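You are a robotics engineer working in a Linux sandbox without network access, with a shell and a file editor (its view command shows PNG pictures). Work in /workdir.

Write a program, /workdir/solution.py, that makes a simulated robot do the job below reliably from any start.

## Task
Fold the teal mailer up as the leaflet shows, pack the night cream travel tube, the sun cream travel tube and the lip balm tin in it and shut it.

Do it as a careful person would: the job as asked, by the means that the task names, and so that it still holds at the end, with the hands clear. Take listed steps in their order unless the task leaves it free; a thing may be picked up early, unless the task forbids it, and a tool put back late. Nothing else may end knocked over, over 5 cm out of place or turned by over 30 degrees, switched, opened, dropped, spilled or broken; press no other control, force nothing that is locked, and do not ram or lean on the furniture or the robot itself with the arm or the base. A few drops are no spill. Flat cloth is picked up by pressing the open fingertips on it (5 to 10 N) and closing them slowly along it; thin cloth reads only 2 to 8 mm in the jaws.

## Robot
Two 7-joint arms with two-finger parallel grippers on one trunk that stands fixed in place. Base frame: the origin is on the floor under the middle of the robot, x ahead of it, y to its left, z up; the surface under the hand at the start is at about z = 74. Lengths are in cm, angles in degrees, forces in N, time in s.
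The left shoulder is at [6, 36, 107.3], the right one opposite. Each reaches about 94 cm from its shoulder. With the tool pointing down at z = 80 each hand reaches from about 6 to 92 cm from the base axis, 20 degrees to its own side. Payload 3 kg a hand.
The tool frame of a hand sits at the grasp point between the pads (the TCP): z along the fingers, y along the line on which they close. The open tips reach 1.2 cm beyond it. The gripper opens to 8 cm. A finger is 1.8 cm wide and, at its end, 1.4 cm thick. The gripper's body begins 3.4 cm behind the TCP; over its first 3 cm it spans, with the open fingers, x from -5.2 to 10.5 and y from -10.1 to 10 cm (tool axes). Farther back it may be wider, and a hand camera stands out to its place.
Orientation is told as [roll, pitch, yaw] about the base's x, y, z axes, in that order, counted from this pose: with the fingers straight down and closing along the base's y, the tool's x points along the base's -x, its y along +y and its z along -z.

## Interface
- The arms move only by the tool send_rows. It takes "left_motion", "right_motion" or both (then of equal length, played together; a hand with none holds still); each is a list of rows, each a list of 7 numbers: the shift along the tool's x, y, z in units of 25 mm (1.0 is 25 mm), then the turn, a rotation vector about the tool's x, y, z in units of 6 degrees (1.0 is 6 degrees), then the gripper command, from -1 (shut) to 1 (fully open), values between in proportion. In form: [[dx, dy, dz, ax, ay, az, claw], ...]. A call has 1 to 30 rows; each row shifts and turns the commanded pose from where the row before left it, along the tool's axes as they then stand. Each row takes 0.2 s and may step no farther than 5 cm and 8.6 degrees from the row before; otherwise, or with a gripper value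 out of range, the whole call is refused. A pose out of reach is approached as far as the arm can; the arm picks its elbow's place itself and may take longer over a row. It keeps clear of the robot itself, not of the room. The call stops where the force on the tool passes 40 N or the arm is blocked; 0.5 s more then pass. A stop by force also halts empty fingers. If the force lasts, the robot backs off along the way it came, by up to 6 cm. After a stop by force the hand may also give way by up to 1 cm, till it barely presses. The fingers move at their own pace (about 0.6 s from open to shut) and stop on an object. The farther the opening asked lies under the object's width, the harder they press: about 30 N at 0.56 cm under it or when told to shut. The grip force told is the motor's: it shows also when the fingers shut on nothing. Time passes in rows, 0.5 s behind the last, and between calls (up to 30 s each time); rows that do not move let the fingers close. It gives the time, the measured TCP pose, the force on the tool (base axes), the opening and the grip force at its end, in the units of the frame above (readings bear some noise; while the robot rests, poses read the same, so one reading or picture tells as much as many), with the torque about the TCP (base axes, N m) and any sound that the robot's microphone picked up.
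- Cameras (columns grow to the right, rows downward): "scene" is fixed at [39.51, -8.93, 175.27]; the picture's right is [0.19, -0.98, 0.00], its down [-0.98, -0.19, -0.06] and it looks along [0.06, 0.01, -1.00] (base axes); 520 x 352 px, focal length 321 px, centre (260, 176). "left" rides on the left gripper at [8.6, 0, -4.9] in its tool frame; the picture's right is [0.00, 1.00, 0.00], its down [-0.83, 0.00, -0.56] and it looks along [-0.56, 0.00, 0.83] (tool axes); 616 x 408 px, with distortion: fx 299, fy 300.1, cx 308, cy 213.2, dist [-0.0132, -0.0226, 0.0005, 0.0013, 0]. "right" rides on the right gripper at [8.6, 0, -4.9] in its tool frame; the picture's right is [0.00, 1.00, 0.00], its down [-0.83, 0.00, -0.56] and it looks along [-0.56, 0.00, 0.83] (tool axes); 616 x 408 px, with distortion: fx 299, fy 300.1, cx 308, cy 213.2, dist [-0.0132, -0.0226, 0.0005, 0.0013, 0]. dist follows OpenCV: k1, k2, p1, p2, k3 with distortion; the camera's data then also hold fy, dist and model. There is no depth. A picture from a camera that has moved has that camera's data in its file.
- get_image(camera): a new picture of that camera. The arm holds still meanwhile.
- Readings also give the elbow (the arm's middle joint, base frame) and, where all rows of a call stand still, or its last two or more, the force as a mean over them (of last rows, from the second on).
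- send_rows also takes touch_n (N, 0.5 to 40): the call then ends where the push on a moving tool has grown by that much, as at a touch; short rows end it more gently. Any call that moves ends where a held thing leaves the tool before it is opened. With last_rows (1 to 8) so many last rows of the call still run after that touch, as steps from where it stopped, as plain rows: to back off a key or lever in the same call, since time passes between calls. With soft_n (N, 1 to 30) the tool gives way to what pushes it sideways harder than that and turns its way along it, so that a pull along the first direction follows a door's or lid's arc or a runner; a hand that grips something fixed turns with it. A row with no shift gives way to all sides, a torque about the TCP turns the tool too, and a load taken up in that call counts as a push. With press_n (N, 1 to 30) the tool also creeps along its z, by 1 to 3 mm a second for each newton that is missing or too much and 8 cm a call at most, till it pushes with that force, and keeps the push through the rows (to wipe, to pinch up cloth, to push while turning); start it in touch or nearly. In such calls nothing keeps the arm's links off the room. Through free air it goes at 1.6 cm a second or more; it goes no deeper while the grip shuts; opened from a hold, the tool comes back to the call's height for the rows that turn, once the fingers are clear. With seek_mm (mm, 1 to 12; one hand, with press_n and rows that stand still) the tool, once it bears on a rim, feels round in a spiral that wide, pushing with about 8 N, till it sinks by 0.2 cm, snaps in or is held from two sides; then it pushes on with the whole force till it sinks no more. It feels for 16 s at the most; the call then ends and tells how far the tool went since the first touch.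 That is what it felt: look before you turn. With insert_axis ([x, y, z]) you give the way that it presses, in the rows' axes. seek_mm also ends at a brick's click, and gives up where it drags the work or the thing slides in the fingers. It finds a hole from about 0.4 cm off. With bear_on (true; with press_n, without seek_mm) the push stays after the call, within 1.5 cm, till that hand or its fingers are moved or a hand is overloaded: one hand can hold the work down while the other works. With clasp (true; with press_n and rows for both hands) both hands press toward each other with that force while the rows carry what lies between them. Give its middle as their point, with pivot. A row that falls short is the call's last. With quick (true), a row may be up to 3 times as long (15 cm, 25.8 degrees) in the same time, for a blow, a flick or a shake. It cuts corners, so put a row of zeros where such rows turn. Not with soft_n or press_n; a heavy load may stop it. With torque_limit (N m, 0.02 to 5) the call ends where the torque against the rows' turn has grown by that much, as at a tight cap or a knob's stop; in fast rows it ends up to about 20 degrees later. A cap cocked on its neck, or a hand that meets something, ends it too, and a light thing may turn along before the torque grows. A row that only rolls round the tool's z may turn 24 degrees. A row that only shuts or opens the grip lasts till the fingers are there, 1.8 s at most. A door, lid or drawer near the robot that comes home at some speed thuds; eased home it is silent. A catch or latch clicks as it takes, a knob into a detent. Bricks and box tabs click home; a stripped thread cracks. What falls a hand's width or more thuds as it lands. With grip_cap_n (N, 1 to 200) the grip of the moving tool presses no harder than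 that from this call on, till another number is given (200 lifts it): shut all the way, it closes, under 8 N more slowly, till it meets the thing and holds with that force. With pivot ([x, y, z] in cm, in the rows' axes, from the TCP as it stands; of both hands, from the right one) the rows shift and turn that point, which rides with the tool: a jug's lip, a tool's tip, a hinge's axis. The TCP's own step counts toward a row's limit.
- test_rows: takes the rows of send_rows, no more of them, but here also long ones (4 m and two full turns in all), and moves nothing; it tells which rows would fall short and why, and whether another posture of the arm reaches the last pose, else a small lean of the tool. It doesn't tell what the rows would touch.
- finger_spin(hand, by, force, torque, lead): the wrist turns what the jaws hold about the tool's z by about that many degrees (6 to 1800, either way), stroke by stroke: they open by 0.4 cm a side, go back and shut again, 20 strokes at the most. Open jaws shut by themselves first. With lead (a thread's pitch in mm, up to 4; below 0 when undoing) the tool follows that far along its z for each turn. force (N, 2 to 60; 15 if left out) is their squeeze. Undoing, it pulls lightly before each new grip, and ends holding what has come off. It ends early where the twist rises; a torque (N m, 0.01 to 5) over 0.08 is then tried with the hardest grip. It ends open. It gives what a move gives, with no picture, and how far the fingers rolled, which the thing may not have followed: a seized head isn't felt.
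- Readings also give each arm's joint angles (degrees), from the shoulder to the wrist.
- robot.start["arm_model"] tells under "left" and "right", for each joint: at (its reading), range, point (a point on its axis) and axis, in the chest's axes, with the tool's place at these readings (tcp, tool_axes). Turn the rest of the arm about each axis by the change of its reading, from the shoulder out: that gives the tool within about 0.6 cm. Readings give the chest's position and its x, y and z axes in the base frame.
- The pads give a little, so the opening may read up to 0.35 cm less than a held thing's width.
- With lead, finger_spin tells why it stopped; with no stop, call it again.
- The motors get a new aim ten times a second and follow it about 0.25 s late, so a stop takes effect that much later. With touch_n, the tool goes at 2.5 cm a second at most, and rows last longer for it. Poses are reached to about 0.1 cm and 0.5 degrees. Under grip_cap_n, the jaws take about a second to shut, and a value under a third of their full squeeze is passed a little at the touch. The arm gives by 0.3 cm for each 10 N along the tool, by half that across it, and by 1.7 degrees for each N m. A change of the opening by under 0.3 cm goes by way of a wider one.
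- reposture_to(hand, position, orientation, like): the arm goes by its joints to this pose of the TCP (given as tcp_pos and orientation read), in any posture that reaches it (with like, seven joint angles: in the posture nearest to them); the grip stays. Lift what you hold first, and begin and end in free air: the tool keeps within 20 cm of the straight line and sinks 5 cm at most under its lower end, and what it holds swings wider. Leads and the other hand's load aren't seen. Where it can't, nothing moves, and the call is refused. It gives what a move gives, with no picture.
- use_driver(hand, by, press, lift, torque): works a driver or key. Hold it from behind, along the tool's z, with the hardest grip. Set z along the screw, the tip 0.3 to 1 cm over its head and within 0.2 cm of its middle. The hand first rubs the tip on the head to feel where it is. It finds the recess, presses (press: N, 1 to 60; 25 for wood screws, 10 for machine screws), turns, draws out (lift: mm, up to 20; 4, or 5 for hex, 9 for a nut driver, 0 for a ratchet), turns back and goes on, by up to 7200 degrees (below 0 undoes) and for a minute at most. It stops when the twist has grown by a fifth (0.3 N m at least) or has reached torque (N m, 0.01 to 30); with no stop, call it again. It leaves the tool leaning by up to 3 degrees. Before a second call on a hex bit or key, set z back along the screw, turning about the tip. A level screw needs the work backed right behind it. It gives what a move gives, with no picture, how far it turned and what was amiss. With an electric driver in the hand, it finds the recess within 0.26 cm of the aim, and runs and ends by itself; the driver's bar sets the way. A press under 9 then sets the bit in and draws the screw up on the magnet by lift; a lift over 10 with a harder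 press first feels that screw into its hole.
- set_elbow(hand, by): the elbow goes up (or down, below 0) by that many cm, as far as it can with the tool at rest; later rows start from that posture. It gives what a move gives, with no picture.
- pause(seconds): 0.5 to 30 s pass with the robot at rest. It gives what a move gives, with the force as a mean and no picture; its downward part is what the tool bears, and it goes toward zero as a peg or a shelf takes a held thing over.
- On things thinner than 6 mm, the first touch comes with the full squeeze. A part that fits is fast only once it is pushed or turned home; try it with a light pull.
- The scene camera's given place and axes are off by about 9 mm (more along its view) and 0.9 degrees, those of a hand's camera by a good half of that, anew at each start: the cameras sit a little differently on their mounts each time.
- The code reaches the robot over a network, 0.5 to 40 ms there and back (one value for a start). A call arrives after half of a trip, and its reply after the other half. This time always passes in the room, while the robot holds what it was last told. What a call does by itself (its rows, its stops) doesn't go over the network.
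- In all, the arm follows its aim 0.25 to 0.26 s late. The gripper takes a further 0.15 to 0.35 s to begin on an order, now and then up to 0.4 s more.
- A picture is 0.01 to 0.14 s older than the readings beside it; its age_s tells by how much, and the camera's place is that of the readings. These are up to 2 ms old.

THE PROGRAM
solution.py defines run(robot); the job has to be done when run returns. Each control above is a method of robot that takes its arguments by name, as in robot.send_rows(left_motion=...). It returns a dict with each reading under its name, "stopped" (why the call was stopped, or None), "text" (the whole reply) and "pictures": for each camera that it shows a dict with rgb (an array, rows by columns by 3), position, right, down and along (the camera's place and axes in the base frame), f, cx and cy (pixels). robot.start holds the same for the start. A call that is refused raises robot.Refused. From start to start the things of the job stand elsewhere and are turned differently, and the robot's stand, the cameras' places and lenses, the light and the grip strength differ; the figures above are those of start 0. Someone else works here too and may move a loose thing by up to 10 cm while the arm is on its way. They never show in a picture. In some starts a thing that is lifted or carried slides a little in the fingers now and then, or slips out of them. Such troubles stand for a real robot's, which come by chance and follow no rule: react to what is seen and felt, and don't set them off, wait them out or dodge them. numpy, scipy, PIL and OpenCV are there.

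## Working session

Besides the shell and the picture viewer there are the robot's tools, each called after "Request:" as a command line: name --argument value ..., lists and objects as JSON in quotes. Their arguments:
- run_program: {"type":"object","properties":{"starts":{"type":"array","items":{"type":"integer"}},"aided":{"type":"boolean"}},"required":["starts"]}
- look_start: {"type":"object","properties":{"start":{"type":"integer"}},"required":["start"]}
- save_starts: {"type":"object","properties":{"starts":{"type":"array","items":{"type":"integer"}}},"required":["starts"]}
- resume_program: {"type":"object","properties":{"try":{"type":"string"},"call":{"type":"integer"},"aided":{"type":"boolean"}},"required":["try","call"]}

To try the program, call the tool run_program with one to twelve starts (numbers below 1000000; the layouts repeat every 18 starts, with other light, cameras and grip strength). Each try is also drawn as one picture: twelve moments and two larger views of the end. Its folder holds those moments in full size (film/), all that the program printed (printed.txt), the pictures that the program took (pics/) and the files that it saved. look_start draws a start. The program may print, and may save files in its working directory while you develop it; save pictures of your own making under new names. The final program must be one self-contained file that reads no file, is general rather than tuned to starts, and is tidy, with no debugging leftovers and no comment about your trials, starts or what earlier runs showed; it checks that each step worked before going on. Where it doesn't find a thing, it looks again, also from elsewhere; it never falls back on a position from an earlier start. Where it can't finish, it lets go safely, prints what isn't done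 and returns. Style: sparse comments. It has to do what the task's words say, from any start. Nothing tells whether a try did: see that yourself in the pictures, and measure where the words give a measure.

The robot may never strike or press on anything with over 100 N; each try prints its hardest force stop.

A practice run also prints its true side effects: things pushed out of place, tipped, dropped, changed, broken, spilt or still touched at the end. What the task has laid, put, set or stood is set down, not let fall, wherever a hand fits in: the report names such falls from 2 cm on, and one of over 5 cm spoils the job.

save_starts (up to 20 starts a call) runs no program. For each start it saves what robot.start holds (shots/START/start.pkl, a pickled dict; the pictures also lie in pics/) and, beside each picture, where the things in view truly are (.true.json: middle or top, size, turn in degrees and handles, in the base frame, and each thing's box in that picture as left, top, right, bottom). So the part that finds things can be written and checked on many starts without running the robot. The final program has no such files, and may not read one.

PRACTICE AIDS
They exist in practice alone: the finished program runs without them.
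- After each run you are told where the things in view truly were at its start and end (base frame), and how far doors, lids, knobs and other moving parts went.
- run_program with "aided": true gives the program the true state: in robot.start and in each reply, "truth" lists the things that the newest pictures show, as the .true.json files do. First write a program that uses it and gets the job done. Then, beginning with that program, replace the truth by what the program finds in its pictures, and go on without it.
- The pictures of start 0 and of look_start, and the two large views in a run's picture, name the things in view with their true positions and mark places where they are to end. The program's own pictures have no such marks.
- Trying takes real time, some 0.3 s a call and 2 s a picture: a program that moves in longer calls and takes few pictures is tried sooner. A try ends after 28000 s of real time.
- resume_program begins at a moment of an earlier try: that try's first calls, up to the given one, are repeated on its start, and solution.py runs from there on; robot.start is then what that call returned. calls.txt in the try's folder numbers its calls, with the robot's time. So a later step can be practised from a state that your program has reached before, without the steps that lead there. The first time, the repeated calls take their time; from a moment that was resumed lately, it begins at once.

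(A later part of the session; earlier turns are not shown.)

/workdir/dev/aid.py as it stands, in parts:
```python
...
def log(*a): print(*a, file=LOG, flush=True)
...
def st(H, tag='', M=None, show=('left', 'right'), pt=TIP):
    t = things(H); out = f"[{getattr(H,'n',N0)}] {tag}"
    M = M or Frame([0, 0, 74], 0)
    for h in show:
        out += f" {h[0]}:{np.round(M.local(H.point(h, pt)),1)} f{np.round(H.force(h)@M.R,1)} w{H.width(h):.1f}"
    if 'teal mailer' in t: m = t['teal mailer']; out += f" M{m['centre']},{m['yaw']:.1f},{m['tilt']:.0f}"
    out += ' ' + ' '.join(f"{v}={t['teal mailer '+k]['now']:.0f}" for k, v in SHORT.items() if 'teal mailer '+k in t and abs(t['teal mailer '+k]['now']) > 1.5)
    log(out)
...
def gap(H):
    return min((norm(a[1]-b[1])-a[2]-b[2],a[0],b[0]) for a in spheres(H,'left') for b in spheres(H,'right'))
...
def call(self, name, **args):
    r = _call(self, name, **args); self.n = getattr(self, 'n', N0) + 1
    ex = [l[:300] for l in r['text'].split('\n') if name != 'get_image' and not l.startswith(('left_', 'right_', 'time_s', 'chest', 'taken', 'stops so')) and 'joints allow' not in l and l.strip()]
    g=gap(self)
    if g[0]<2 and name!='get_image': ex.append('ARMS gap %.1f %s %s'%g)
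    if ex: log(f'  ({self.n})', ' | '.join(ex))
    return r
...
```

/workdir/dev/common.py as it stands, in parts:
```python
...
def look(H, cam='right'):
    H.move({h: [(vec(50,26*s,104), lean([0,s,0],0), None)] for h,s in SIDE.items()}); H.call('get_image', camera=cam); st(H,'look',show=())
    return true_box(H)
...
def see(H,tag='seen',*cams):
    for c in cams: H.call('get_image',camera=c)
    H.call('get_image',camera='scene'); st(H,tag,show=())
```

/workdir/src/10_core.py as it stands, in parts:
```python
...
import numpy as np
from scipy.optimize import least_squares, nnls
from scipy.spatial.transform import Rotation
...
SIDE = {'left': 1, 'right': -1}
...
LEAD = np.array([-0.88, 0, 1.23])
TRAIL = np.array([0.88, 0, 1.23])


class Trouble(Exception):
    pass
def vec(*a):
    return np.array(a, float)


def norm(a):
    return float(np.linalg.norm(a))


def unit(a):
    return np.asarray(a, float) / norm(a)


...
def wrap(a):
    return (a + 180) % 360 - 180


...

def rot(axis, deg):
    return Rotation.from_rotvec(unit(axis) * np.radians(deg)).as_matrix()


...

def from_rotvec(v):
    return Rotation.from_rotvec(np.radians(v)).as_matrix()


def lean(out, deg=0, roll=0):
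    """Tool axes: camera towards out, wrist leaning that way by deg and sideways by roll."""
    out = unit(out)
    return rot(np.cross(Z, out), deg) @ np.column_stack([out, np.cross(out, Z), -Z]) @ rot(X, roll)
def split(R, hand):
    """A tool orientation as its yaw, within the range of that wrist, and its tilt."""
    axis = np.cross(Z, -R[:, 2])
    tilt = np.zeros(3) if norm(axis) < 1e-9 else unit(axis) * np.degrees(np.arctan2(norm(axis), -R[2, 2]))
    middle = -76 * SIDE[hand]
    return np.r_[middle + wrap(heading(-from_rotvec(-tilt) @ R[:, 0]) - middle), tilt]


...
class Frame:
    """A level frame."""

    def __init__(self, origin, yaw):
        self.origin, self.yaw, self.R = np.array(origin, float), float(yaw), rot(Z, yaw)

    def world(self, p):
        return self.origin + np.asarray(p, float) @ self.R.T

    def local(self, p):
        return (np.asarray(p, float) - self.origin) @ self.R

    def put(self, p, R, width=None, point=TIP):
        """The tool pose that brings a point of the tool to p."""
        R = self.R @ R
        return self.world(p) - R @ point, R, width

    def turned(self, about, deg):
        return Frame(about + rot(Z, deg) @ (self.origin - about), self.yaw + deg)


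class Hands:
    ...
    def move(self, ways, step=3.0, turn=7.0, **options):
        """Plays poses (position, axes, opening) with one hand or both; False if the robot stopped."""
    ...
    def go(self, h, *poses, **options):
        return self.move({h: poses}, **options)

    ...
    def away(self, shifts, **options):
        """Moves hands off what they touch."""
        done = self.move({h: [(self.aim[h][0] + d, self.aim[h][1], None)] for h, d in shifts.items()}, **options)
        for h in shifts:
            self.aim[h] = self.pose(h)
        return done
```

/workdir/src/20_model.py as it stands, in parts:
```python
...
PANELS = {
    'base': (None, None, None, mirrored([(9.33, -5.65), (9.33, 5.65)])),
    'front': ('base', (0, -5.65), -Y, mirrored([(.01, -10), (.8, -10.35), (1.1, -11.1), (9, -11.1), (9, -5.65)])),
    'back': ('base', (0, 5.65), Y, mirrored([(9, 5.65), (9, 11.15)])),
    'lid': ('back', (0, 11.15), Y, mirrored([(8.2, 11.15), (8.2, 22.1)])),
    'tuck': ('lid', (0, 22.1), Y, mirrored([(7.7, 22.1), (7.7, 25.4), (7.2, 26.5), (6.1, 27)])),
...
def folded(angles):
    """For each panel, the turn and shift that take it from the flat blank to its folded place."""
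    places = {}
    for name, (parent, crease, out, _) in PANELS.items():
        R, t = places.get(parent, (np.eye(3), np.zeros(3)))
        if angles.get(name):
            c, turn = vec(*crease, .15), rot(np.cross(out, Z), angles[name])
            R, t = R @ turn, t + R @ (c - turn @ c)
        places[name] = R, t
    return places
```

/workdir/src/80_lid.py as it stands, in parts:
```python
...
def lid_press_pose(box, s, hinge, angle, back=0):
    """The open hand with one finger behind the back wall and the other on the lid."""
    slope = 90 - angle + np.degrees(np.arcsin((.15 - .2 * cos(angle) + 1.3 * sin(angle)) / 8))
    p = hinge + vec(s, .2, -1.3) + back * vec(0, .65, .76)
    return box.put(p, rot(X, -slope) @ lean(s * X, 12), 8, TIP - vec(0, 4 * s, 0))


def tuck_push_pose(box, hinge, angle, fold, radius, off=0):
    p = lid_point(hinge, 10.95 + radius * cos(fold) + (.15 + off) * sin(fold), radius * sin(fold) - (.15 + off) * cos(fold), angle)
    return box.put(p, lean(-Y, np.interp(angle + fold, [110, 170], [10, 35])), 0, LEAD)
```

```bash
cd /workdir; Q=1 dev/l; dev/m -12: 1500
```

```text
/workdir/runs/048_start1/ last call: 330 565.8 s get_image
[249] hold r:[0.7 -5.5 2.6] f[3.1 -3.3 9.8] w0.3 M[54.0, 0.2, 74.1],-91.0,0 F=89 B=84
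[251] swept l:[-5.8 4.3 11.6] f[-1.9 1.2 -0.2] w3.4 r:[0.7 -5.4 2.6] f[1.2 -1.5 9.7] w0.3 M[54.0, 0.2, 74.2],-91.0,0 F=90 L=4 lw=132
[254] pinched l:[-5.7 5.6 11.5] f[-2.8 1.3 0.6] w0.6 r:[0.7 -5.5 2.6] f[2.6 -1.3 9.6] w0.3 M[54.0, 0.2, 74.2],-91.0,0 F=90 lw=172
[258] out M[54.0, 0.2, 74.1],-91.0,0 F=90 B=90 lw=96
[264] look M[53.9, 0.2, 74.1],-91.0,0 lw=96
[266] seen M[53.9, 0.2, 74.1],-91.0,0 lw=96
[270] hold l:[-0.6 -5.5 2.7] f[-2.2 -3.2 10.1] w0.3 M[54.1, 0.1, 74.1],-91.0,0 F=90 B=90
[272] swept l:[-0.6 -5.3 2.7] f[-2.7 -1.3 10.5] w0.3 r:[5.7 4.1 11.8] f[2. 0.7 0.5] w3.4 M[54.2, 0.2, 74.3],-90.0,1 F=91 rw=133
[275] pinched l:[-0.6 -5.3 2.7] f[-1. -0.2 9.8] w0.3 r:[5.7 5.7 11.8] f[0.5 0.2 0.8] w1.2 M[54.2, 0.2, 74.2],-91.0,0 F=90 rw=162
[279] out M[54.2, 0.2, 74.2],-91.0,0 F=90 B=90
[285] look M[54.1, 0.2, 74.1],-91.0,0 lw=96 rw=95
[287] seen M[54.1, 0.2, 74.1],-91.0,0 lw=96 rw=95
[290] tuck r:[5.4 5.7 18.9] f[0.4 0.1 5.6] w0.2 M[54.1, 0.2, 74.2],-91.0,0 F=90 B=90 lw=96 rw=95
[291] tuck r:[5.5 4.7 18.7] f[-3.7 -2.3 10.4] w0.2 M[54.1, 0.1, 74.3],-91.0,1 F=90 B=90 T=25 lw=96 rw=95
[292] tuck r:[5.5 4. 18. ] f[-1.3 -1.7 11. ] w0.3 M[54.0, 0.1, 74.3],-90.0,2 F=90 B=90 T=52 lw=96 rw=95
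[293] tuck r:[5.5 3.2 17.1] f[-1.2 -1.6 6.7] w0.2 M[54.2, 0.0, 74.2],-91.0,0 F=90 B=90 L=2 T=76 lw=96 rw=95
[294] tuck r:[5.5 1.9 17.4] f[-0.5 -1.2 10.3] w0.3 M[54.1, 0.0, 74.2],-91.0,0 F=90 B=90 L=9 T=57 lw=96 rw=95
[295] tuck r:[5.6 0. 17.1] f[-1.3 -1.5 10.3] w0.3 M[54.1, 0.0, 74.2],-91.0,0 F=90 B=90 L=19 T=44 lw=96 rw=95
[296] tuck r:[5.6 -1.8 16.1] f[-0.7 -5.5 11.9] w0.3 M[54.2, 0.0, 74.2],-91.0,0 F=90 B=90 L=29 T=38 lw=96 rw=95
[297] tuck r:[5.6 -3.3 14.7] f[0. 0. 3.4] w0.3 M[54.5, 0.0, 74.1],-91.0,0 F=90 B=90 L=40 T=32 lw=96 rw=95
 (298) right hand out of reach, approached as far as the arm can: row 3 (row 3: joint 5, 7 at its end (1 is at the shoulder); short by 1.0 cm and 3.0 degrees)
[298] tuck r:[5.6 -4.1 13.7] f[1. -0.5 3.5] w0.3 M[54.6, 0.0, 74.1],-90.0,0 F=90 B=91 L=46 T=28 lw=96 rw=95
[300] carried M[54.6, 0.0, 74.1],-90.0,0 F=90 B=91 L=46 T=28 lw=96 rw=95
 (301) left hand out of reach, approached as far as the arm can: row 11 (row 11: the arm is stretched; short by 0.5 cm and 1.0 degrees)
[302] press l:[-1.4 3.4 7.5] f[-0.7 5.8 7.8] w8.0 r:[5.4 -4.9 13.6] f[0.8 -4.2 0.5] w0.3 M[54.6, 0.0, 74.1],-90.0,0 F=90 B=91 L=47 T=27 lw=96 rw=95
[306] off M[54.5, 0.0, 74.1],-90.0,0 F=90 L=50 T=28 lw=96 rw=95
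[307] press l:[-1.4 2.9 6.9] f[0.2 0.2 2.9] w8.0 r:[13.6 -8.2 15.5] f[0.4 -0.3 -0.2] w4.0 M[54.3, 0.0, 74.1],-90.0,0 F=90 L=56 T=28 lw=96 rw=95
[309] near l:[-1.4 2.9 6.8] f[-0.3 -0.6 2.6] w8.0 r:[0.1 -8.1 13.4] f[-0.1 0.2 -0.4] w0.0 M[53.7, 0.1, 74.1],-88.0,0 F=90 L=52 T=28 lw=96 rw=94
[310] push l:[-1.4 2.9 6.8] f[0.9 1.4 0.6] w7.9 r:[0. -7.8 10.7] f[-0.1 -0.7 0.6] w0.0 M[54.2, 0.1, 74.1],-89.0,0 F=90 L=57 T=46 lw=96 rw=94
[311] push l:[-1.4 2.9 6.8] f[-0.5 2.1 0. ] w8.0 r:[0.1 -7.4 9.7] f[-0. -1.6 1.2] w0.0 M[54.8, 0.1, 74.1],-89.0,0 F=90 L=60 T=50 lw=96 rw=94
[312] push l:[-1.4 3. 6.8] f[-0.1 2.6 -0.6] w8.0 r:[-0. -6.9 8.9] f[-1. -1.5 2.1] w0.0 M[54.9, 0.2, 74.1],-88.0,0 F=90 L=61 T=66 lw=96 rw=94
[313] push l:[-1.4 3.1 6.8] f[-1. 3.6 0.6] w8.0 r:[-0. -6.1 8.4] f[1.6 -5.5 2.7] w0.0 M[55.0, 0.2, 74.1],-88.0,0 F=90 L=60 T=84 lw=96 rw=94
[314] push l:[-1.4 3.1 6.8] f[-0.7 5. 0.2] w8.0 r:[-0.1 -5.4 8.2] f[-0.5 -4.3 1.8] w0.0 M[55.0, 0.2, 74.1],-88.0,0 F=90 L=58 T=98 lw=96 rw=94
[316] seen M[55.0, 0.2, 74.1],-88.0,0 F=90 B=91 L=58 T=98 lw=96 rw=94
[317] down l:[-1.4 2.9 6.7] f[0.7 5. 1.7] w8.0 r:[-0. -5.5 7.4] f[-0.3 -5.1 0. ] w0.0 M[55.0, 0.2, 74.1],-88.0,0 F=90 B=91 L=62 T=101 lw=96 rw=94
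[318] down l:[-1.5 2.9 6.9] f[0.2 6.7 9.4] w8.0 r:[-0. -5.7 7.1] f[1.4 -4.3 4.8] w0.0 M[55.0, 0.3, 74.1],-87.0,0 F=90 B=91 L=63 T=100 lw=96 rw=94
[319] down l:[-1.5 2.9 7.1] f[-0.8 10.9 15.3] w8.0 r:[-0. -5.8 6.9] f[1.2 -3.9 6.6] w0.0 M[55.0, 0.3, 74.1],-87.0,0 F=89 B=91 L=63 T=100 lw=96 rw=94
[322] seen M[54.7, 0.2, 74.1],-87.0,0 F=84 B=91 L=71 T=54 lw=96
[323] shut l:[-1.3 2.2 5.7] f[0.2 -0.4 1.6] w8.0 r:[0.1 -10.6 9.5] f[0.1 0.1 -0.4] w0.0 M[54.6, 0.2, 74.1],-87.0,0 F=84 B=91 L=79 T=54 lw=96
[324] shut l:[-1.3 2.1 5.5] f[0.3 1.7 5.4] w8.0 r:[0.1 -10.6 9.5] f[-0.6 -0.2 -0.6] w0.0 M[54.5, 0.2, 74.1],-87.0,0 F=84 B=91 L=84 T=42 lw=96
[325] shut l:[-1.3 2.2 5.5] f[-0.3 2. 12.9] w8.0 r:[0.1 -10.6 9.5] f[-0.6 0.3 -0.5] w0.0 M[54.5, 0.2, 74.1],-87.0,0 F=84 B=91 L=86 T=26 lw=96
[328] look M[55.6, 0.2, 74.1],-89.0,0 F=84 B=91 L=47 T=42 lw=96
[330] seen M[55.6, 0.2, 74.1],-89.0,0 F=84 B=91 L=47 T=42 lw=96
```

View /workdir/pics/m.png

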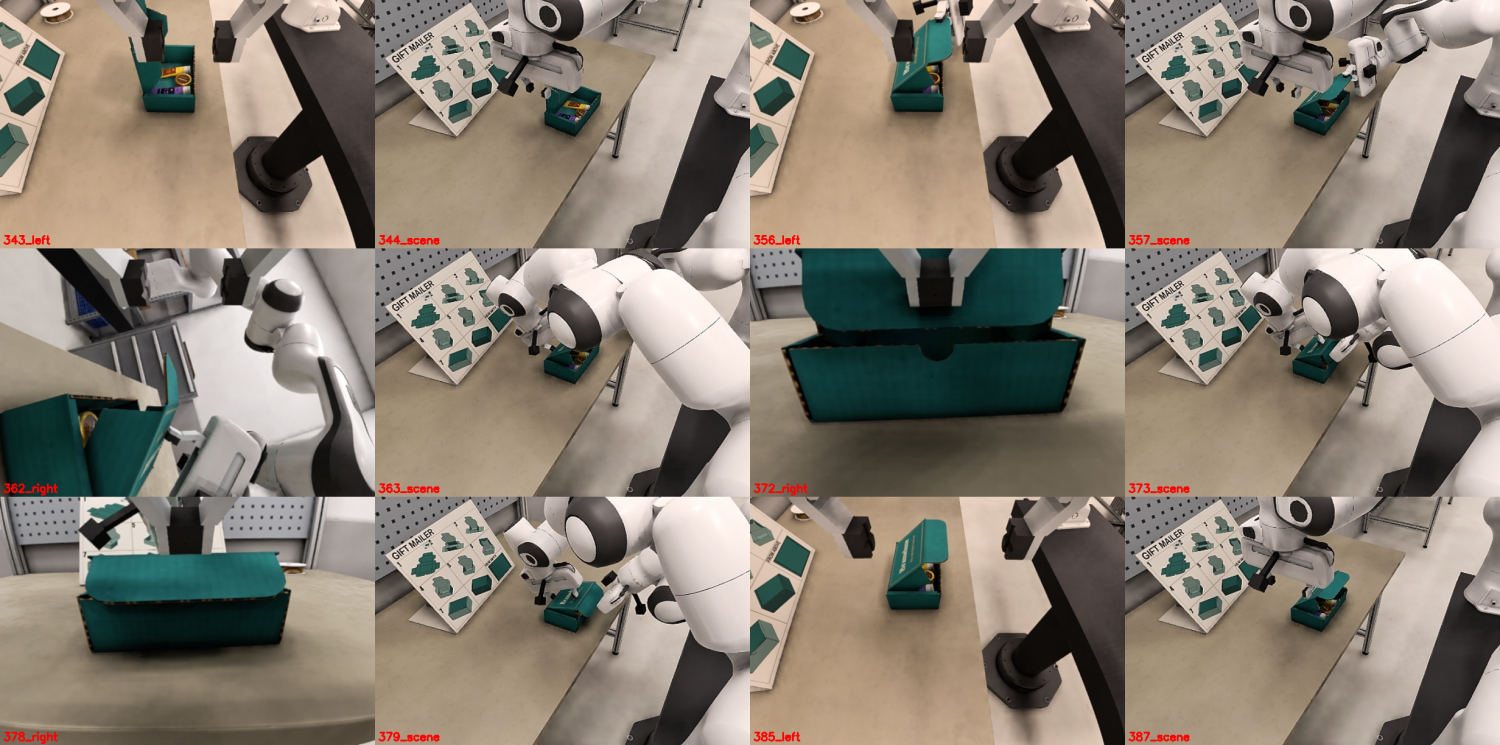

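```bash
cd /workdir
cat > dev/t.py <<'EOF'
N0=316
def run(robot):
    H = Hands(robot); box=Frame([55.0,.1,74],-89); hinge=vec(0,5.55,5.65); h,o,s='right','left',1; H.grip[h]=0
    log(H.read['left_joint angles'],H.read['right_joint angles'])
    H.go(h,tuck_push_pose(box,hinge,58,113,3.2),step=1); st(H,'push',box)
    for l,f,r in ((63,113,3),(68,110,2.6),(73,107,2.2)):
        H.move({h:[tuck_push_pose(box,hinge,l,f,r)],o:[lid_press_pose(box,-s,hinge,l)]},step=1); st(H,'down',box)
    H.away({h:box.R@vec(0,-5,3)}); see(H,'seen',h)
    for l in (80,86,91):
        H.go(o,lid_press_pose(box,-s,hinge,l),step=.5,turn=3); st(H,'shut',box)
    H.go(o,lid_press_pose(box,-s,hinge,91,6)); see(H); look(H,'left'); H.call('pause',seconds=10); see(H)
EOF
dev/b
```

```text
(no output)
```

Request:
resume_program --try "048_start1" --call 316 --aided true

```text
start 1: the program ran to its end; ended at 574 s after 16 calls; force stops 0; side effects: none; picture: runs/049_start1/film.png
truly, at the start (base frame, cm): teal mailer middle [56.3, -0.6, 74.1], turned -65.0 degrees; night cream travel tube middle [54.1, 43.3, 74.8], turned -71.0 degrees; teal mailer inside top [56.7, -0.5, 74.3], turned -65.0 degrees; sun cream travel tube middle [52.2, -22.8, 74.8], turned -128.0 degrees; lip balm tin middle [74.7, -15.5, 74.9], turned -20.0 degrees; teal mailer right inner wall middle [64.1, -17.1, 74.1], turned to 0.0 degrees (shut 90.0, open 0.0); teal mailer right front ear middle [53.8, -14.6, 74.1], turned to -0.0 degrees (shut 90.0, open 0.0); teal mailer left inner wall middle [48.5, 15.8, 74.1], turned to 0.0 degrees (shut 90.0, open 0.0); teal mailer right wall top middle [62.8, -14.4, 74.1], turned to 0.0 degrees (shut 90.0, open 0.0); teal mailer right outer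 wall middle [61.5, -11.6, 74.1], turned to -0.0 degrees (shut 90.0, open 0.0); teal mailer left wall top middle [49.8, 13.1, 74.1], turned to 0.0 degrees (shut 90.0, open 0.0); teal mailer left outer wall middle [51.1, 10.3, 74.1], turned to -0.0 degrees (shut 90.0, open 0.0); teal mailer left back ear middle [58.9, 13.3, 74.1], turned to 0.0 degrees (shut 90.0, open 0.0); teal mailer right back ear middle [68.7, -7.4, 74.1], turned to 0.0 degrees (shut 90.0, open 0.0); teal mailer left front ear middle [43.9, 6.2, 74.1], turned to -0.0 degrees (shut 90.0, open 0.0); teal mailer front wall middle [48.8, -4.2, 74.1], turned to 0.0 degrees (shut 90.0, open 0.0)
truly, at the end (base frame, cm): teal mailer left wall top middle [54.0, 9.1, 79.7], turned to 83.1 degrees (shut 90.0, open 0.0); teal mailer right wall top middle [54.9, -8.9, 79.7], turned to 86.1 degrees (shut 90.0, open 0.0); teal mailer left outer wall middle [54.0, 9.4, 76.9], turned to 89.5 degrees (shut 90.0, open 0.0); teal mailer right outer wall middle [54.9, -9.2, 76.9], turned to 89.5 degrees (shut 90.0, open 0.0); teal mailer right lid wing middle [54.8, -7.9, 77.4], turned to 94.5 degrees (shut 90.0, open 0.0); teal mailer right inner wall middle [54.8, -8.5, 77.0], turned to 93.1 degrees (shut 90.0, open 0.0); teal mailer lid middle [54.5, 0.1, 79.4], turned to 90.8 degrees (shut 90.0, open 0.0); teal mailer front wall middle [48.7, -0.2, 76.9], turned to 89.0 degrees (shut 90.0, open 0.0); teal mailer tuck flap middle [49.0, -0.2, 76.8], turned to 88.7 degrees (shut 90.0, open 0.0); teal mailer back wall middle [60.0, 0.4, 76.9], turned to 91.4 degrees (shut 90.0, open 0.0)
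truly, parts that move: teal mailer right inner wall turns from 90 (shut) to 0 (open) degrees: 0 at the start, 0 to 93.1 on the way, 93.1 at the end; teal mailer right front ear turns from 90 (shut) to 0 (open) degrees: -0 at the start, -0 to 89.5 on the way, 89.5 at the end; teal mailer left inner wall turns from 90 (shut) to 0 (open) degrees: 0 at the start, 0 to 96.1 on the way, 96.1 at the end; teal mailer right wall top turns from 90 (shut) to 0 (open) degrees: 0 at the start, 0 to 86.1 on the way, 86.1 at the end; teal mailer right outer wall turns from 90 (shut) to 0 (open) degrees: -0 at the start, -0 to 89.5 on the way, 89.5 at the end; teal mailer left wall top turns from 90 (shut) to 0 (open) degrees: 0 at the start, 0 to 83.2 on the way, 83.1 at the end; teal mailer left outer wall turns from 90 (shut) to 0 (open) degrees: -0 at the start, -0 to 89.5 on the way, 89.5 at the end; teal mailer left back ear turns from 90 (shut) to 0 (open) degrees: 0 at the start, 0 to 89.5 on the way, 89.5 at the end
```

```bash
cd /workdir; Q=1 dev/l; dev/m -4: 1200
```

```text
/workdir/runs/049_start1/ last call: 332 574.0 s get_image
[15.6, 52.6, 12.9, 78.2, 17.5, 81.5, -66.5] [126.2, 81.5, -71.4, 129.6, 99.0, 37.0, -5.3]
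[317] push l:[-1.3 2.7 6.8] f[-0.3 4.2 -0.1] w8.0 r:[0.1 -5.1 7.8] f[0.2 -5.4 2.9] w0.0 M[55.1, 0.2, 74.1],-88.0,0 F=90 B=91 L=60 T=113 lw=96 rw=94
[318] down l:[-1.1 2.4 6.7] f[-0.4 4.5 0. ] w8.0 r:[0. -5.3 7.1] f[0.9 -5.1 1.6] w0.0 M[54.9, 0.1, 74.1],-89.0,0 F=90 B=91 L=63 T=115 lw=96 rw=94
[319] down l:[-1. 2.2 6.5] f[-0.5 3.1 3.2] w8.0 r:[0. -5.6 6.6] f[-0.4 -4.3 -1.5] w0.0 M[54.9, 0.1, 74.1],-88.0,0 F=90 B=91 L=66 T=113 lw=96 rw=94
 (320) ARMS gap 1.8 body blk
[320] down l:[-1. 2.2 6.4] f[-0.5 4.4 4.5] w7.9 r:[0. -5.8 6. ] f[-0.2 -4. -2. ] w0.0 M[54.9, 0.0, 74.1],-88.0,0 F=90 B=91 L=70 T=109 lw=96 rw=94
[323] seen M[54.7, 0.0, 74.1],-88.0,0 F=90 B=91 L=72 T=102 lw=96 rw=94
[324] shut l:[-0.9 1.8 5.7] f[-0.7 0.3 1.3] w8.0 r:[0.1 -10.6 9. ] f[1.2 -0.7 0. ] w0.0 M[54.6, 0.0, 74.1],-88.0,0 F=90 B=91 L=80 T=98 lw=96 rw=94
[325] shut l:[-1. 1.6 5.4] f[0.8 0.5 1.5] w8.0 r:[0. -10.6 9. ] f[0.5 -0. 0.7] w0.0 M[54.5, 0.1, 74.1],-87.0,0 F=89 B=91 L=84 T=95 lw=96 rw=94
[326] shut l:[-0.9 1.6 5. ] f[-1.1 0.6 1.7] w8.0 r:[0. -10.6 9. ] f[-0.2 0. -0.6] w0.0 M[54.4, 0.1, 74.1],-87.0,0 F=89 B=91 L=91 T=89 lw=96 rw=94
[328] seen M[54.4, 0.1, 74.1],-87.0,0 F=89 B=91 L=91 T=89 lw=96 rw=94
[330] look M[54.4, 0.1, 74.1],-87.0,0 F=89 B=91 L=91 T=89 lw=96 rw=94
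[332] seen M[54.4, 0.1, 74.1],-87.0,0 F=89 B=91 L=91 T=89 lw=96 rw=94
```

View /workdir/pics/m.png

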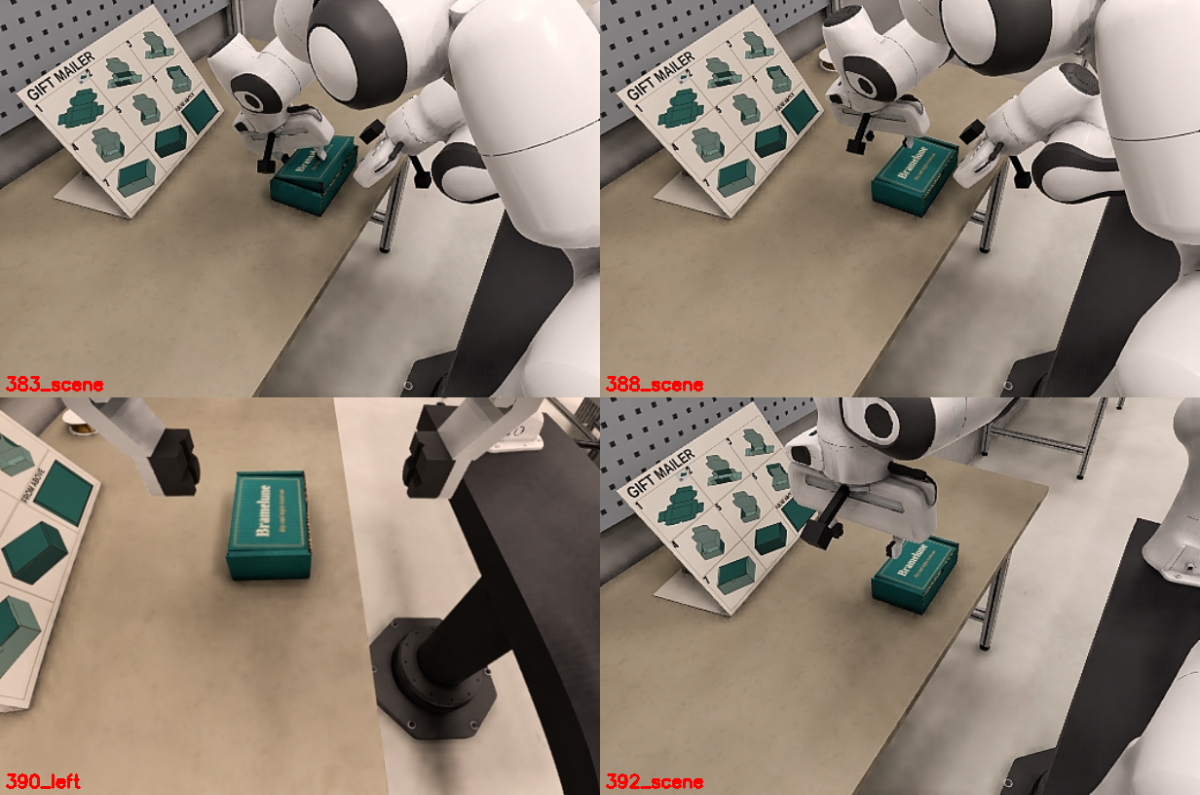

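```bash
cd /workdir
cp dev/t.py dev/t_lid_end.py; cp runs/048_start1/solution.py dev/sol_lid.py
ls runs/048_start1/pics | head -8; cat runs/048_start1/pics/343_left.json; echo; ls shots/1/pics; python3 - <<'EOF'
import json,pickle,glob
s=pickle.load(open('shots/1/start.pkl','rb'))
for k,p in s['pictures'].items(): print(k,{a:(b.shape if hasattr(b,'shape') and b.ndim>1 else b) for a,b in p.items()})
for k in range(18):
    s=pickle.load(open(f'shots/{k}/start.pkl','rb')); T={}
    for f in glob.glob(f'shots/{k}/pics/*.true.json'):
        t=json.load(open(f)); t=t.get('things',t) if isinstance(t,dict) else t
        for x in t: T[x['name']]=x
    print(k,s['chest position'],s['left_tcp_pos'],s['right_tcp_pos'],[ (n[:5],T[n]['centre']) for n in ('teal mailer','night cream travel tube','sun cream travel tube','lip balm tin') if n in T], round(s['pictures']['left']['f']), s['pictures']['left']['rgb'].shape)
EOF
```

```text
300_scene.json
300_scene.png
313_left.json
313_left.png
314_scene.json
314_scene.png
320_scene.json
320_scene.png
{"position": [50.35, 34.83, 108.68], "right": [1.0, 0.0003, -0.0007], "down": [0.0006, -0.8271, 0.562], "along": [-0.0004, -0.562, -0.8271], "f": 299.0, "cx": 308.0, "cy": 213.2, "fy": 300.1, "dist": [-0.0132, -0.0226, 0.0005, 0.0013, 0], "model": "radial", "age_s": 0.019}
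000_left.json
000_left.png
000_left.true.json
000_right.json
000_right.png
000_right.true.json
000_scene.json
000_scene.png
000_scene.true.json
scene {'position': array([ 21.72,  68.87, 142.58]), 'right': array([-0.8723, -0.489 ,  0.    ]), 'down': array([-0.3413,  0.6088, -0.7161]), 'along': array([ 0.3502, -0.6247, -0.698 ]), 'f': 404.7, 'cx': 260.0, 'cy': 176.0, 'age_s': 0.075, 'rgb': (352, 520, 3)}
right {'position': array([ 48.44, -24.38, 111.1 ]), 'right': array([-3.2e-03,  1.0e+00,  9.0e-04]), 'down': array([0.8275, 0.0021, 0.5616]), 'along': array([ 0.5616,  0.0025, -0.8275]), 'f': 299.0, 'cx': 308.0, 'cy': 213.2, 'fy': 300.1, 'dist': array([-0.0132, -0.0226,  0.0005,  0.0013,  0.    ]), 'model': 'radial', 'age_s': 0.03, 'rgb': (408, 616, 3)}
left {'position': array([ 39.44,  25.26, 111.82]), 'right': array([-3.e-03,  1.e+00,  8.e-04]), 'down': array([0.8274, 0.0021, 0.5616]), 'along': array([ 0.5616,  0.0023, -0.8274]), 'f': 299.0, 'cx': 308.0, 'cy': 213.2, 'fy': 300.1, 'dist': array([-0.0132, -0.0226,  0.0005,  0.0013,  0.    ]), 'model': 'radial', 'age_s': 0.044, 'rgb': (408, 616, 3)}
0 [0.01, -0.01, 107.31] [61.37, 13.48, 107.05] [61.4, -32.65, 97.61] [('teal ', [52.9, 2.0, 74.1]), ('night', [56.4, 23.9, 74.8]), ('sun c', [41.7, -33.9, 74.8]), ('lip b', [53.5, -37.7, 74.9])] 299 (408, 616, 3)
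1 [0.02, 0.01, 107.3] [48.02, 25.21, 106.95] [57.06, -24.46, 106.26] [('teal ', [56.3, -0.6, 74.1]), ('night', [54.1, 43.3, 74.8]), ('sun c', [52.2, -22.8, 74.8]), ('lip b', [74.7, -15.5, 74.9])] 299 (408, 616, 3)
2 [-0.0, -0.01, 107.3] [61.55, 12.29, 107.55] [47.38, -25.61, 100.05] [('teal ', [56.7, -0.3, 74.1]), ('night', [56.6, 28.2, 74.8]), ('sun c', [51.0, -27.1, 74.8]), ('lip b', [76.7, -36.7, 74.9])] 299 (408, 616, 3)
3 [0.01, -0.0, 107.29] [58.78, 20.65, 103.6] [43.98, -32.0, 103.05] [('teal ', [56.0, -6.2, 74.1]), ('night', [53.3, 35.4, 74.8]), ('sun c', [50.7, -24.9, 74.8]), ('lip b', [45.1, -36.6, 74.9])] 299 (408, 616, 3)
4 [-0.01, -0.0, 107.31] [46.68, 26.8, 106.08] [49.95, -15.08, 101.84] [('teal ', [62.6, 11.5, 74.1]), ('night', [62.4, 37.7, 74.8]), ('sun c', [48.6, -18.4, 74.8]), ('lip b', [60.3, -28.6, 74.9])] 299 (408, 616, 3)
5 [0.0, 0.0, 107.28] [53.96, 24.79, 98.34] [59.87, -31.61, 98.81] [('teal ', [70.4, 3.2, 74.1]), ('night', [55.3, 28.0, 74.8]), ('sun c', [64.5, -24.9, 74.8]), ('lip b', [58.6, -17.8, 74.9])] 299 (408, 616, 3)
6 [0.0, -0.01, 107.33] [51.39, 34.74, 107.14] [55.58, -11.33, 105.69] [('teal ', [52.6, 17.1, 74.1]), ('night', [47.0, 39.4, 74.8]), ('sun c', [51.7, -14.6, 74.8]), ('lip b', [40.2, -14.0, 74.9])] 299 (408, 616, 3)
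7 [0.01, -0.01, 107.29] [58.66, 34.84, 107.09] [55.21, -19.28, 108.07] [('teal ', [57.3, 7.3, 74.1]), ('night', [56.6, 35.1, 74.8]), ('sun c', [56.6, -19.4, 74.8]), ('lip b', [44.3, -14.9, 74.9])] 299 (408, 616, 3)
8 [-0.0, -0.01, 107.31] [58.76, 25.6, 108.07] [60.49, -18.16, 106.94] [('teal ', [62.6, 17.6, 74.1]), ('night', [54.5, 35.0, 74.8]), ('sun c', [53.5, -25.0, 74.8]), ('lip b', [71.3, -32.4, 74.9])] 299 (408, 616, 3)
9 [0.01, -0.0, 107.32] [55.65, 16.52, 99.42] [54.72, -31.31, 97.37] [('teal ', [53.3, 2.2, 74.1]), ('night', [66.6, 26.1, 74.8]), ('sun c', [61.2, -31.1, 74.8]), ('lip b', [64.9, -21.7, 74.9])] 299 (408, 616, 3)
10 [0.02, -0.0, 107.32] [55.22, 9.62, 99.81] [49.23, -41.96, 99.94] [('teal ', [52.9, -13.6, 74.1]), ('night', [59.5, 15.6, 74.8]), ('sun c', [48.1, -29.6, 74.8]), ('lip b', [63.2, -42.8, 74.9])] 299 (408, 616, 3)
11 [0.0, 0.0, 107.3] [60.4, 16.76, 108.1] [46.77, -30.0, 100.52] [('teal ', [59.4, -3.1, 74.1]), ('night', [66.4, 30.7, 74.8]), ('sun c', [52.1, -34.6, 74.8]), ('lip b', [76.5, -19.4, 74.9])] 299 (408, 616, 3)
12 [0.01, -0.0, 107.3] [50.07, 14.06, 104.71] [52.02, -39.7, 99.5] [('teal ', [55.5, -6.1, 74.1]), ('night', [56.7, 30.5, 74.8]), ('sun c', [59.4, -28.4, 74.8]), ('lip b', [58.0, -37.9, 74.9])] 299 (408, 616, 3)
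13 [-0.01, -0.0, 107.32] [59.59, 21.4, 104.27] [62.03, -25.24, 106.25] [('teal ', [62.6, 5.1, 74.1]), ('night', [51.4, 37.2, 74.8]), ('sun c', [50.7, -17.5, 74.8]), ('lip b', [67.4, -21.0, 74.9])] 299 (408, 616, 3)
14 [0.01, 0.01, 107.29] [49.63, 19.54, 103.02] [46.72, -30.7, 101.28] [('teal ', [61.5, -6.7, 74.1]), ('night', [70.6, 33.6, 74.8]), ('sun c', [70.1, -22.7, 74.8]), ('lip b', [62.2, -37.3, 74.9])] 299 (408, 616, 3)
15 [-0.01, 0.01, 107.29] [53.19, 11.57, 103.16] [51.71, -38.92, 101.98] [('teal ', [57.1, -15.5, 74.1]), ('night', [54.8, 29.0, 74.8]), ('sun c', [58.4, -36.7, 74.8]), ('lip b', [77.8, -37.0, 74.9])] 299 (408, 616, 3)
16 [-0.01, -0.0, 107.3] [53.72, 20.8, 108.22] [58.61, -22.52, 104.06] [('teal ', [55.7, 9.1, 74.1]), ('night', [52.9, 38.4, 74.8]), ('sun c', [45.4, -22.9, 74.8]), ('lip b', [48.3, -36.2, 74.9])] 299 (408, 616, 3)
17 [0.01, 0.01, 107.29] [61.86, 21.11, 101.28] [54.16, -25.93, 104.35] [('teal ', [67.4, 6.3, 74.1]), ('night', [52.3, 33.8, 74.8]), ('sun c', [48.8, -27.1, 74.8]), ('lip b', [60.2, -28.1, 74.9])] 299 (408, 616, 3)
```

```bash
cd /workdir; cat > src/30_vision.py <<'EOF'


class View:
    """A hand camera's picture; fix is the error of that camera's mount (turn, shift, focal scale)."""

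    def __init__(self, hand, picture, width, fix):
        self.hand, self.fix, self.data = hand, fix, picture
        self.rgb = cv2.GaussianBlur(np.asarray(picture['rgb'], np.float32), (0, 0), .7)
        self.size = self.rgb.shape[1::-1]
        self.axes = np.column_stack([picture[k] for k in ('right', 'down', 'along')])
        self.free = np.zeros(self.rgb.shape[:2], np.uint8)
        self.free[4:-4, 4:-4] = 1
        for s in (1, -1):
            finger = [(x, s * (width / 2 + y), z) for x in (-1.5, 1.5) for y, z in ((-.5, 1.7), (2, 1.7), (3.4, -1.5), (3.4, -3), (-.5, -3))]
            self.paint(self.free, cv2.convexHull(np.float32(self.lens((np.array(finger) - CAMERA_AT) @ CAMERA_AXES))), 0)
        r, g, b = self.rgb.transpose(2, 0, 1)
        self.teal = ((g - r > .1 * (g + r) + 2) & (b - r > .04 * (b + r))).astype(np.uint8)
        self.solid = filled(self.teal)
        self.gap = distance(1 - self.solid) - distance(self.solid) + self.solid - .5

    @staticmethod
    def paint(image, outline, value):
        cv2.fillPoly(image, [np.int32(np.clip(outline, -2000, 2000).reshape(-1, 2) * 16)], value, shift=4)

    def pose(self):
        return self.data['position'] + self.axes @ self.fix[3:6], self.axes @ from_rotvec(self.fix[:3])

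    def lens(self, q):
        d = self.data
        x, y = (np.clip(q[..., i] / np.maximum(q[..., 2], 1e-3), -1.4, 1.4) for i in (0, 1))
        k1, k2, p1, p2, k3 = d.get('dist', np.zeros(5))
        rr = np.minimum(x * x + y * y, 2)
        k = (1 + rr * (k1 + rr * (k2 + rr * k3))) * (1 + self.fix[6] / 100)
        return np.stack([d['cx'] + d['f'] * (x * k + 2 * p1 * x * y + p2 * (rr + 2 * x * x)),
                         d['cy'] + d.get('fy', d['f']) * (y * k + 2 * p2 * x * y + p1 * (rr + 2 * y * y))], -1) - .5

    def project(self, points):
        at, axes = self.pose()
        return self.lens((points - at) @ axes)

    @staticmethod
    def sample(image, pixels):
        return map_coordinates(image, [pixels[..., 1], pixels[..., 0]], np.float32, order=1)

    def from_above(self, points):
        """The colours at a grid of points, and which of them are in view."""
        pixels = np.float32(self.project(points))
        return cv2.remap(self.rgb, pixels, None, cv2.INTER_LINEAR), cv2.remap(self.free, pixels, None, cv2.INTER_NEAREST) > 0


def distance(mask):
    return cv2.distanceTransform(np.uint8(mask), cv2.DIST_L2, cv2.DIST_MASK_PRECISE)


def disc(size):
    return cv2.getStructuringElement(cv2.MORPH_ELLIPSE, (size, size))


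def filled(mask):
    mask = cv2.morphologyEx(mask, cv2.MORPH_CLOSE, disc(5))
    return cv2.drawContours(mask, cv2.findContours(mask, cv2.RETR_EXTERNAL, cv2.CHAIN_APPROX_SIMPLE)[0], -1, 1, -1)


def along_outline(outline, step=.6):
    corners = np.array(outline + outline[:1], float)
    return np.vstack([a + (b - a) * (np.arange(n)[:, None] + .5) / n
                      for a, b in zip(corners, corners[1:]) for n in [int(norm(b - a) / step) + 1]])


def inside_outline(outline, step=2.2):
    corners = np.float32(outline)
    spans = [np.arange(a + ((b - a) % step) / 2, b, step) for a, b in zip(corners.min(0), corners.max(0))]
    return np.array([(x, y) for x in spans[0] for y in spans[1] if cv2.pointPolygonTest(corners, (float(x), float(y)), False) >= 0]).reshape(-1, 2)


CORNERS = {name: np.array(panel[3], float) for name, panel in PANELS.items()}
BORDERS = {name: along_outline(panel[3]) for name, panel in PANELS.items()}
FACES = {name: inside_outline(panel[3]) for name, panel in PANELS.items()}


def spots(box, which, eye=None):
    """Points of the panels in the base frame; with eye, on the faces that are turned to it."""
    out = []
    for name, (R, t) in folded(box.angles).items():
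        R, t = box.R @ R, box.world(t)
        z = .15 if eye is None else .3 * (R[:, 2] @ (eye - t) > 0)
        out.append(which[name] @ R[:, :2].T + z * R[:, 2] + t)
    return out


def drawn(view, box):
    panels = spots(box, CORNERS, view.pose()[0])
    pixels, image = view.project(np.vstack(panels)), np.zeros_like(view.free)
    for outline in np.split(pixels, np.cumsum([len(p) for p in panels])[:-1]):
        view.paint(image, outline, 1)
    return filled(image)


def mismatch(views, box, scale=None):
    """The share of the mailer's outline area on which pictures and model disagree."""
    wrong = area = 0
    for view in views:
        model = drawn(view, box)
        near = cv2.dilate(model, np.ones((61, 61))) if scale is None else 1
        wrong += np.minimum(abs(view.gap[((model ^ view.solid) & view.free & near) > 0]) / 3, 1).sum()
        area += (model & view.free).sum()
    return wrong / (scale or max(area, 1))


def search(views, box, reach, turns, step):
    """The place within reach where most of the model falls on teal."""
    grid = np.arange(-reach, reach + .01, step)
    shifts = np.array([(x, y, 0) for x in grid for y in grid])
    best = (-np.inf, box)
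    for turn in turns:
        turned = box.turned(box.origin, turn)
        points, score = np.vstack(spots(turned, FACES))[None] + shifts[:, None], 0
        for view in views:
            pixels = np.clip(view.project(points), 0, np.subtract(view.size, 1)).astype(int)
            score = score + np.where(view.free, view.solid, .6)[pixels[..., 1], pixels[..., 0]].mean(1)
        score = score - 2e-4 * np.linalg.norm(shifts, axis=1) - 2e-5 * abs(turn)
        best = max(best, (score.max(), turned.moved(shifts[score.argmax()])), key=lambda b: b[0])
    return best[1]


def scan(views, box, names):
    """Tries each crease through its whole range."""
    for name in names:
        now = box.angles.get(name, 0)
        tries = [box.bent({name: a}) for a in [now, *range(-15, 125, 15)]]
        box = min(tries, key=lambda b: mismatch(views, b, 1) + .6 * abs(b.angles[name] - now))
    return box


def refine(views, box, names=(), fixes=(), widths=(8, 5, 3, 2, 1.2, .8, .8, .8), height=0):
    """Lays the model's outline on the pictures'; fixes are camera errors to be found along with it."""
    start = np.r_[box.origin, box.yaw, [box.angles.get(n, 0) for n in names], np.ravel(fixes)]
    prior = np.r_[start[:4 + len(names)], np.zeros(7 * len(fixes))]
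    spread = np.r_[20, 20, max(height, 1e-3), 30, [8] * len(names), [.6, .6, .6, .6, .6, .6, .3] * len(fixes)]

    def made(p):
        for fix, new in zip(fixes, p[4 + len(names):].reshape(-1, 7)):
            fix[:] = new
        return Frame(p[:3], p[3], {**box.angles, **dict(zip(names, p[4:]))})

    def pixels(b):
        return [v.project(np.vstack(spots(b, BORDERS, v.pose()[0]))) for v in views]

    p = start
    for width in widths:
        b = made(p)
        used = [(v.sample(distance(drawn(v, b)), uv) < 1.7) & (v.sample(v.free, uv) > .99) for v, uv in zip(views, pixels(b))]

        def misses(q):
            return np.concatenate([v.sample(v.gap, uv[u]) for v, uv, u in zip(views, pixels(made(q)), used)])

        r = misses(p)
        steps = np.minimum(spread / 8, np.r_[.1, .1, .1, .3, np.ones(len(p) - 4)])
        J = np.column_stack([(misses(p + d) - r) / d.sum() for d in np.diag(steps)])
        w = .3 / (1 + (r / width) ** 2) ** 2
        p = p - np.linalg.solve(J.T @ (w[:, None] * J) + np.diag(spread ** -2.), J.T @ (w * r) + (p - prior) / spread ** 2)
    box = made(p)
    box.fit = float(np.mean(abs(r) < 1.5)) if len(r) > 40 else 0
    return box


def locate(views, box, names=()):
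    """The mailer's place and the angles of the named creases, starting from where it is thought to be."""
    found = refine(views, box, names)
    if found.fit < .85 or mismatch(views, found) > .01:
        coarse = search(views, search(views, box, 13.5, range(-48, 49, 8), 1.5), 1.5, range(-6, 7, 3), .5)
        for start in (found, refine(views, coarse, widths=(5, 3, 2, 1.2))):
            other = refine(views, scan(views, start, names), names)
            found = min(found, other, key=lambda b: mismatch(views, b, 1))
    found.misfit = mismatch(views, found)
    return found
EOF
python3 - <<'EOF'
p='/workdir/src/10_core.py'; s=open(p).read()
s=s.replace("from scipy.optimize import least_squares, nnls","from scipy.ndimage import map_coordinates\nfrom scipy.optimize import nnls")
s=s.replace('''TRAIL = np.array([0.88, 0, 1.23])
''','''TRAIL = np.array([0.88, 0, 1.23])
CAMERA_AT = np.array([8.6, 0, -4.9])
CAMERA_AXES = np.array([[0, -.827, -.562], [1, 0, 0], [0, -.562, .827]])
''')
s=s.replace('''def rot(axis, deg):
    return Rotation.from_rotvec(unit(axis) * np.radians(deg)).as_matrix()
''','''def from_rotvec(v):
    return cv2.Rodrigues(np.radians(np.asarray(v, float)))[0]


def rot(axis, deg):
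    return from_rotvec(unit(axis) * deg)
''').replace('''def from_rotvec(v):
    return Rotation.from_rotvec(np.radians(v)).as_matrix()


''','')
s=s.replace('''    """A level frame."""

    def __init__(self, origin, yaw):
        self.origin, self.yaw, self.R = np.array(origin, float), float(yaw), rot(Z, yaw)
''','''    """A level frame; that of the mailer also holds the angles of its creases."""

    def __init__(self, origin, yaw, angles=None):
        self.origin, self.yaw, self.R = np.array(origin, float), float(wrap(yaw)), rot(Z, yaw)
        self.angles = angles or {}
''').replace('''self.yaw + deg)
''','''self.yaw + deg, self.angles)

    def moved(self, shift):
        return Frame(self.origin + shift, self.yaw, self.angles)

    def bent(self, angles):
        return Frame(self.origin, self.yaw, {**self.angles, **angles})
''')
open(p,'w').write(s)
p='/workdir/src/20_model.py'; s=open(p).read()
s=s.replace("rot(np.cross(out, Z), angles[name])","from_rotvec((out[1] * angles[name], -out[0] * angles[name], 0))")
open(p,'w').write(s)
EOF
cat > dev/off.py <<'EOF'
import glob,json,pickle,time,os,sys
for f in sorted(glob.glob('/workdir/src/*.py')): exec(open(f).read())
np.set_printoptions(precision=2, suppress=True, linewidth=200)
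def log(*a): print(*a)
def load(f,width=8,fix=None):
    d={k:(np.array(v) if isinstance(v,list) else v) for k,v in json.load(open(f[:-4]+'.json')).items()}; d['rgb']=cv2.imread(f)[:,:,::-1]
    return View('left' if 'left' in f else 'right',d,width,np.zeros(7) if fix is None else fix)
def overlay(v,box=None,k=1):
    im=np.uint8(v.data['rgb'][:,:,::-1]).copy(); im[v.free==0]//=2
    im=cv2.resize(im,None,fx=k,fy=k,interpolation=cv2.INTER_CUBIC)
    if box is not None:
        for P in spots(box,CORNERS,v.pose()[0]): cv2.polylines(im,[np.int32(np.clip(((v.project(P)+.5)*k-.5),-3000,3000)*16)],True,(0,0,255),1,cv2.LINE_AA,4)
    return im[::-1,::-1]
def sheet(ims,c=3,W=1600):
    ims=list(ims)
    while len(ims)%c: ims.append(np.zeros_like(ims[0]))
    o=np.vstack([np.hstack(ims[i:i+c]) for i in range(0,len(ims),c)])
    if o.shape[1]>W: o=cv2.resize(o,None,fx=W/o.shape[1],fy=W/o.shape[1],interpolation=cv2.INTER_AREA)
    cv2.imwrite('/workdir/pics/m.png',o)
def truth(k):
    T={}
    for f in glob.glob(f'/workdir/shots/{k}/pics/*.true.json'):
        t=json.load(open(f)); t=t.get('things',t) if isinstance(t,dict) else t
        for x in t: T[x['name']]=x
    return T
EOF
cat > /tmp/a.py <<'EOF'
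exec(open('/workdir/dev/off.py').read())
ims=[]
for k in (0,1,3,6,9,12):
    V=[load(f'shots/{k}/pics/000_{h}.png') for h in SIDE]; t0=time.time()
    b=search(V,Frame([60,0,74],0),27,range(-180,180,10),3); t1=time.time()
    b=locate(V,b); m=truth(k)['teal mailer']
    print(k,b.origin,round(b.yaw,1),m['centre'],m['yaw'],round(b.fit,2),round(b.misfit,3),round(t1-t0,1),round(time.time()-t1,1))
    ims+=[overlay(v,b) for v in V]
sheet(ims,4)
EOF
python3 /tmp/a.py
```

```text
0 [52.6  3.  74. ] -129.7 [52.9, 2.0, 74.1] -128.0 0.45 0.033 1.1 0.9
1 [56.54 -0.22 74.  ] -64.6 [56.3, -0.6, 74.1] -65.0 0.27 0.047 1.0 0.9
3 [56.54 -6.43 74.  ] -8.1 [56.0, -6.2, 74.1] -8.0 0.6 0.015 0.8 1.1
6 [52.72 17.14 74.  ] 157.1 [52.6, 17.1, 74.1] 157.0 0.55 0.009 1.1 1.1
9 [52.82  2.12 74.  ] -68.7 [53.3, 2.2, 74.1] -68.0 0.63 0.009 0.8 0.8
12 [55.55 -6.6  74.  ] -40.1 [55.5, -6.1, 74.1] -40.0 0.4 0.022 0.8 0.7
```

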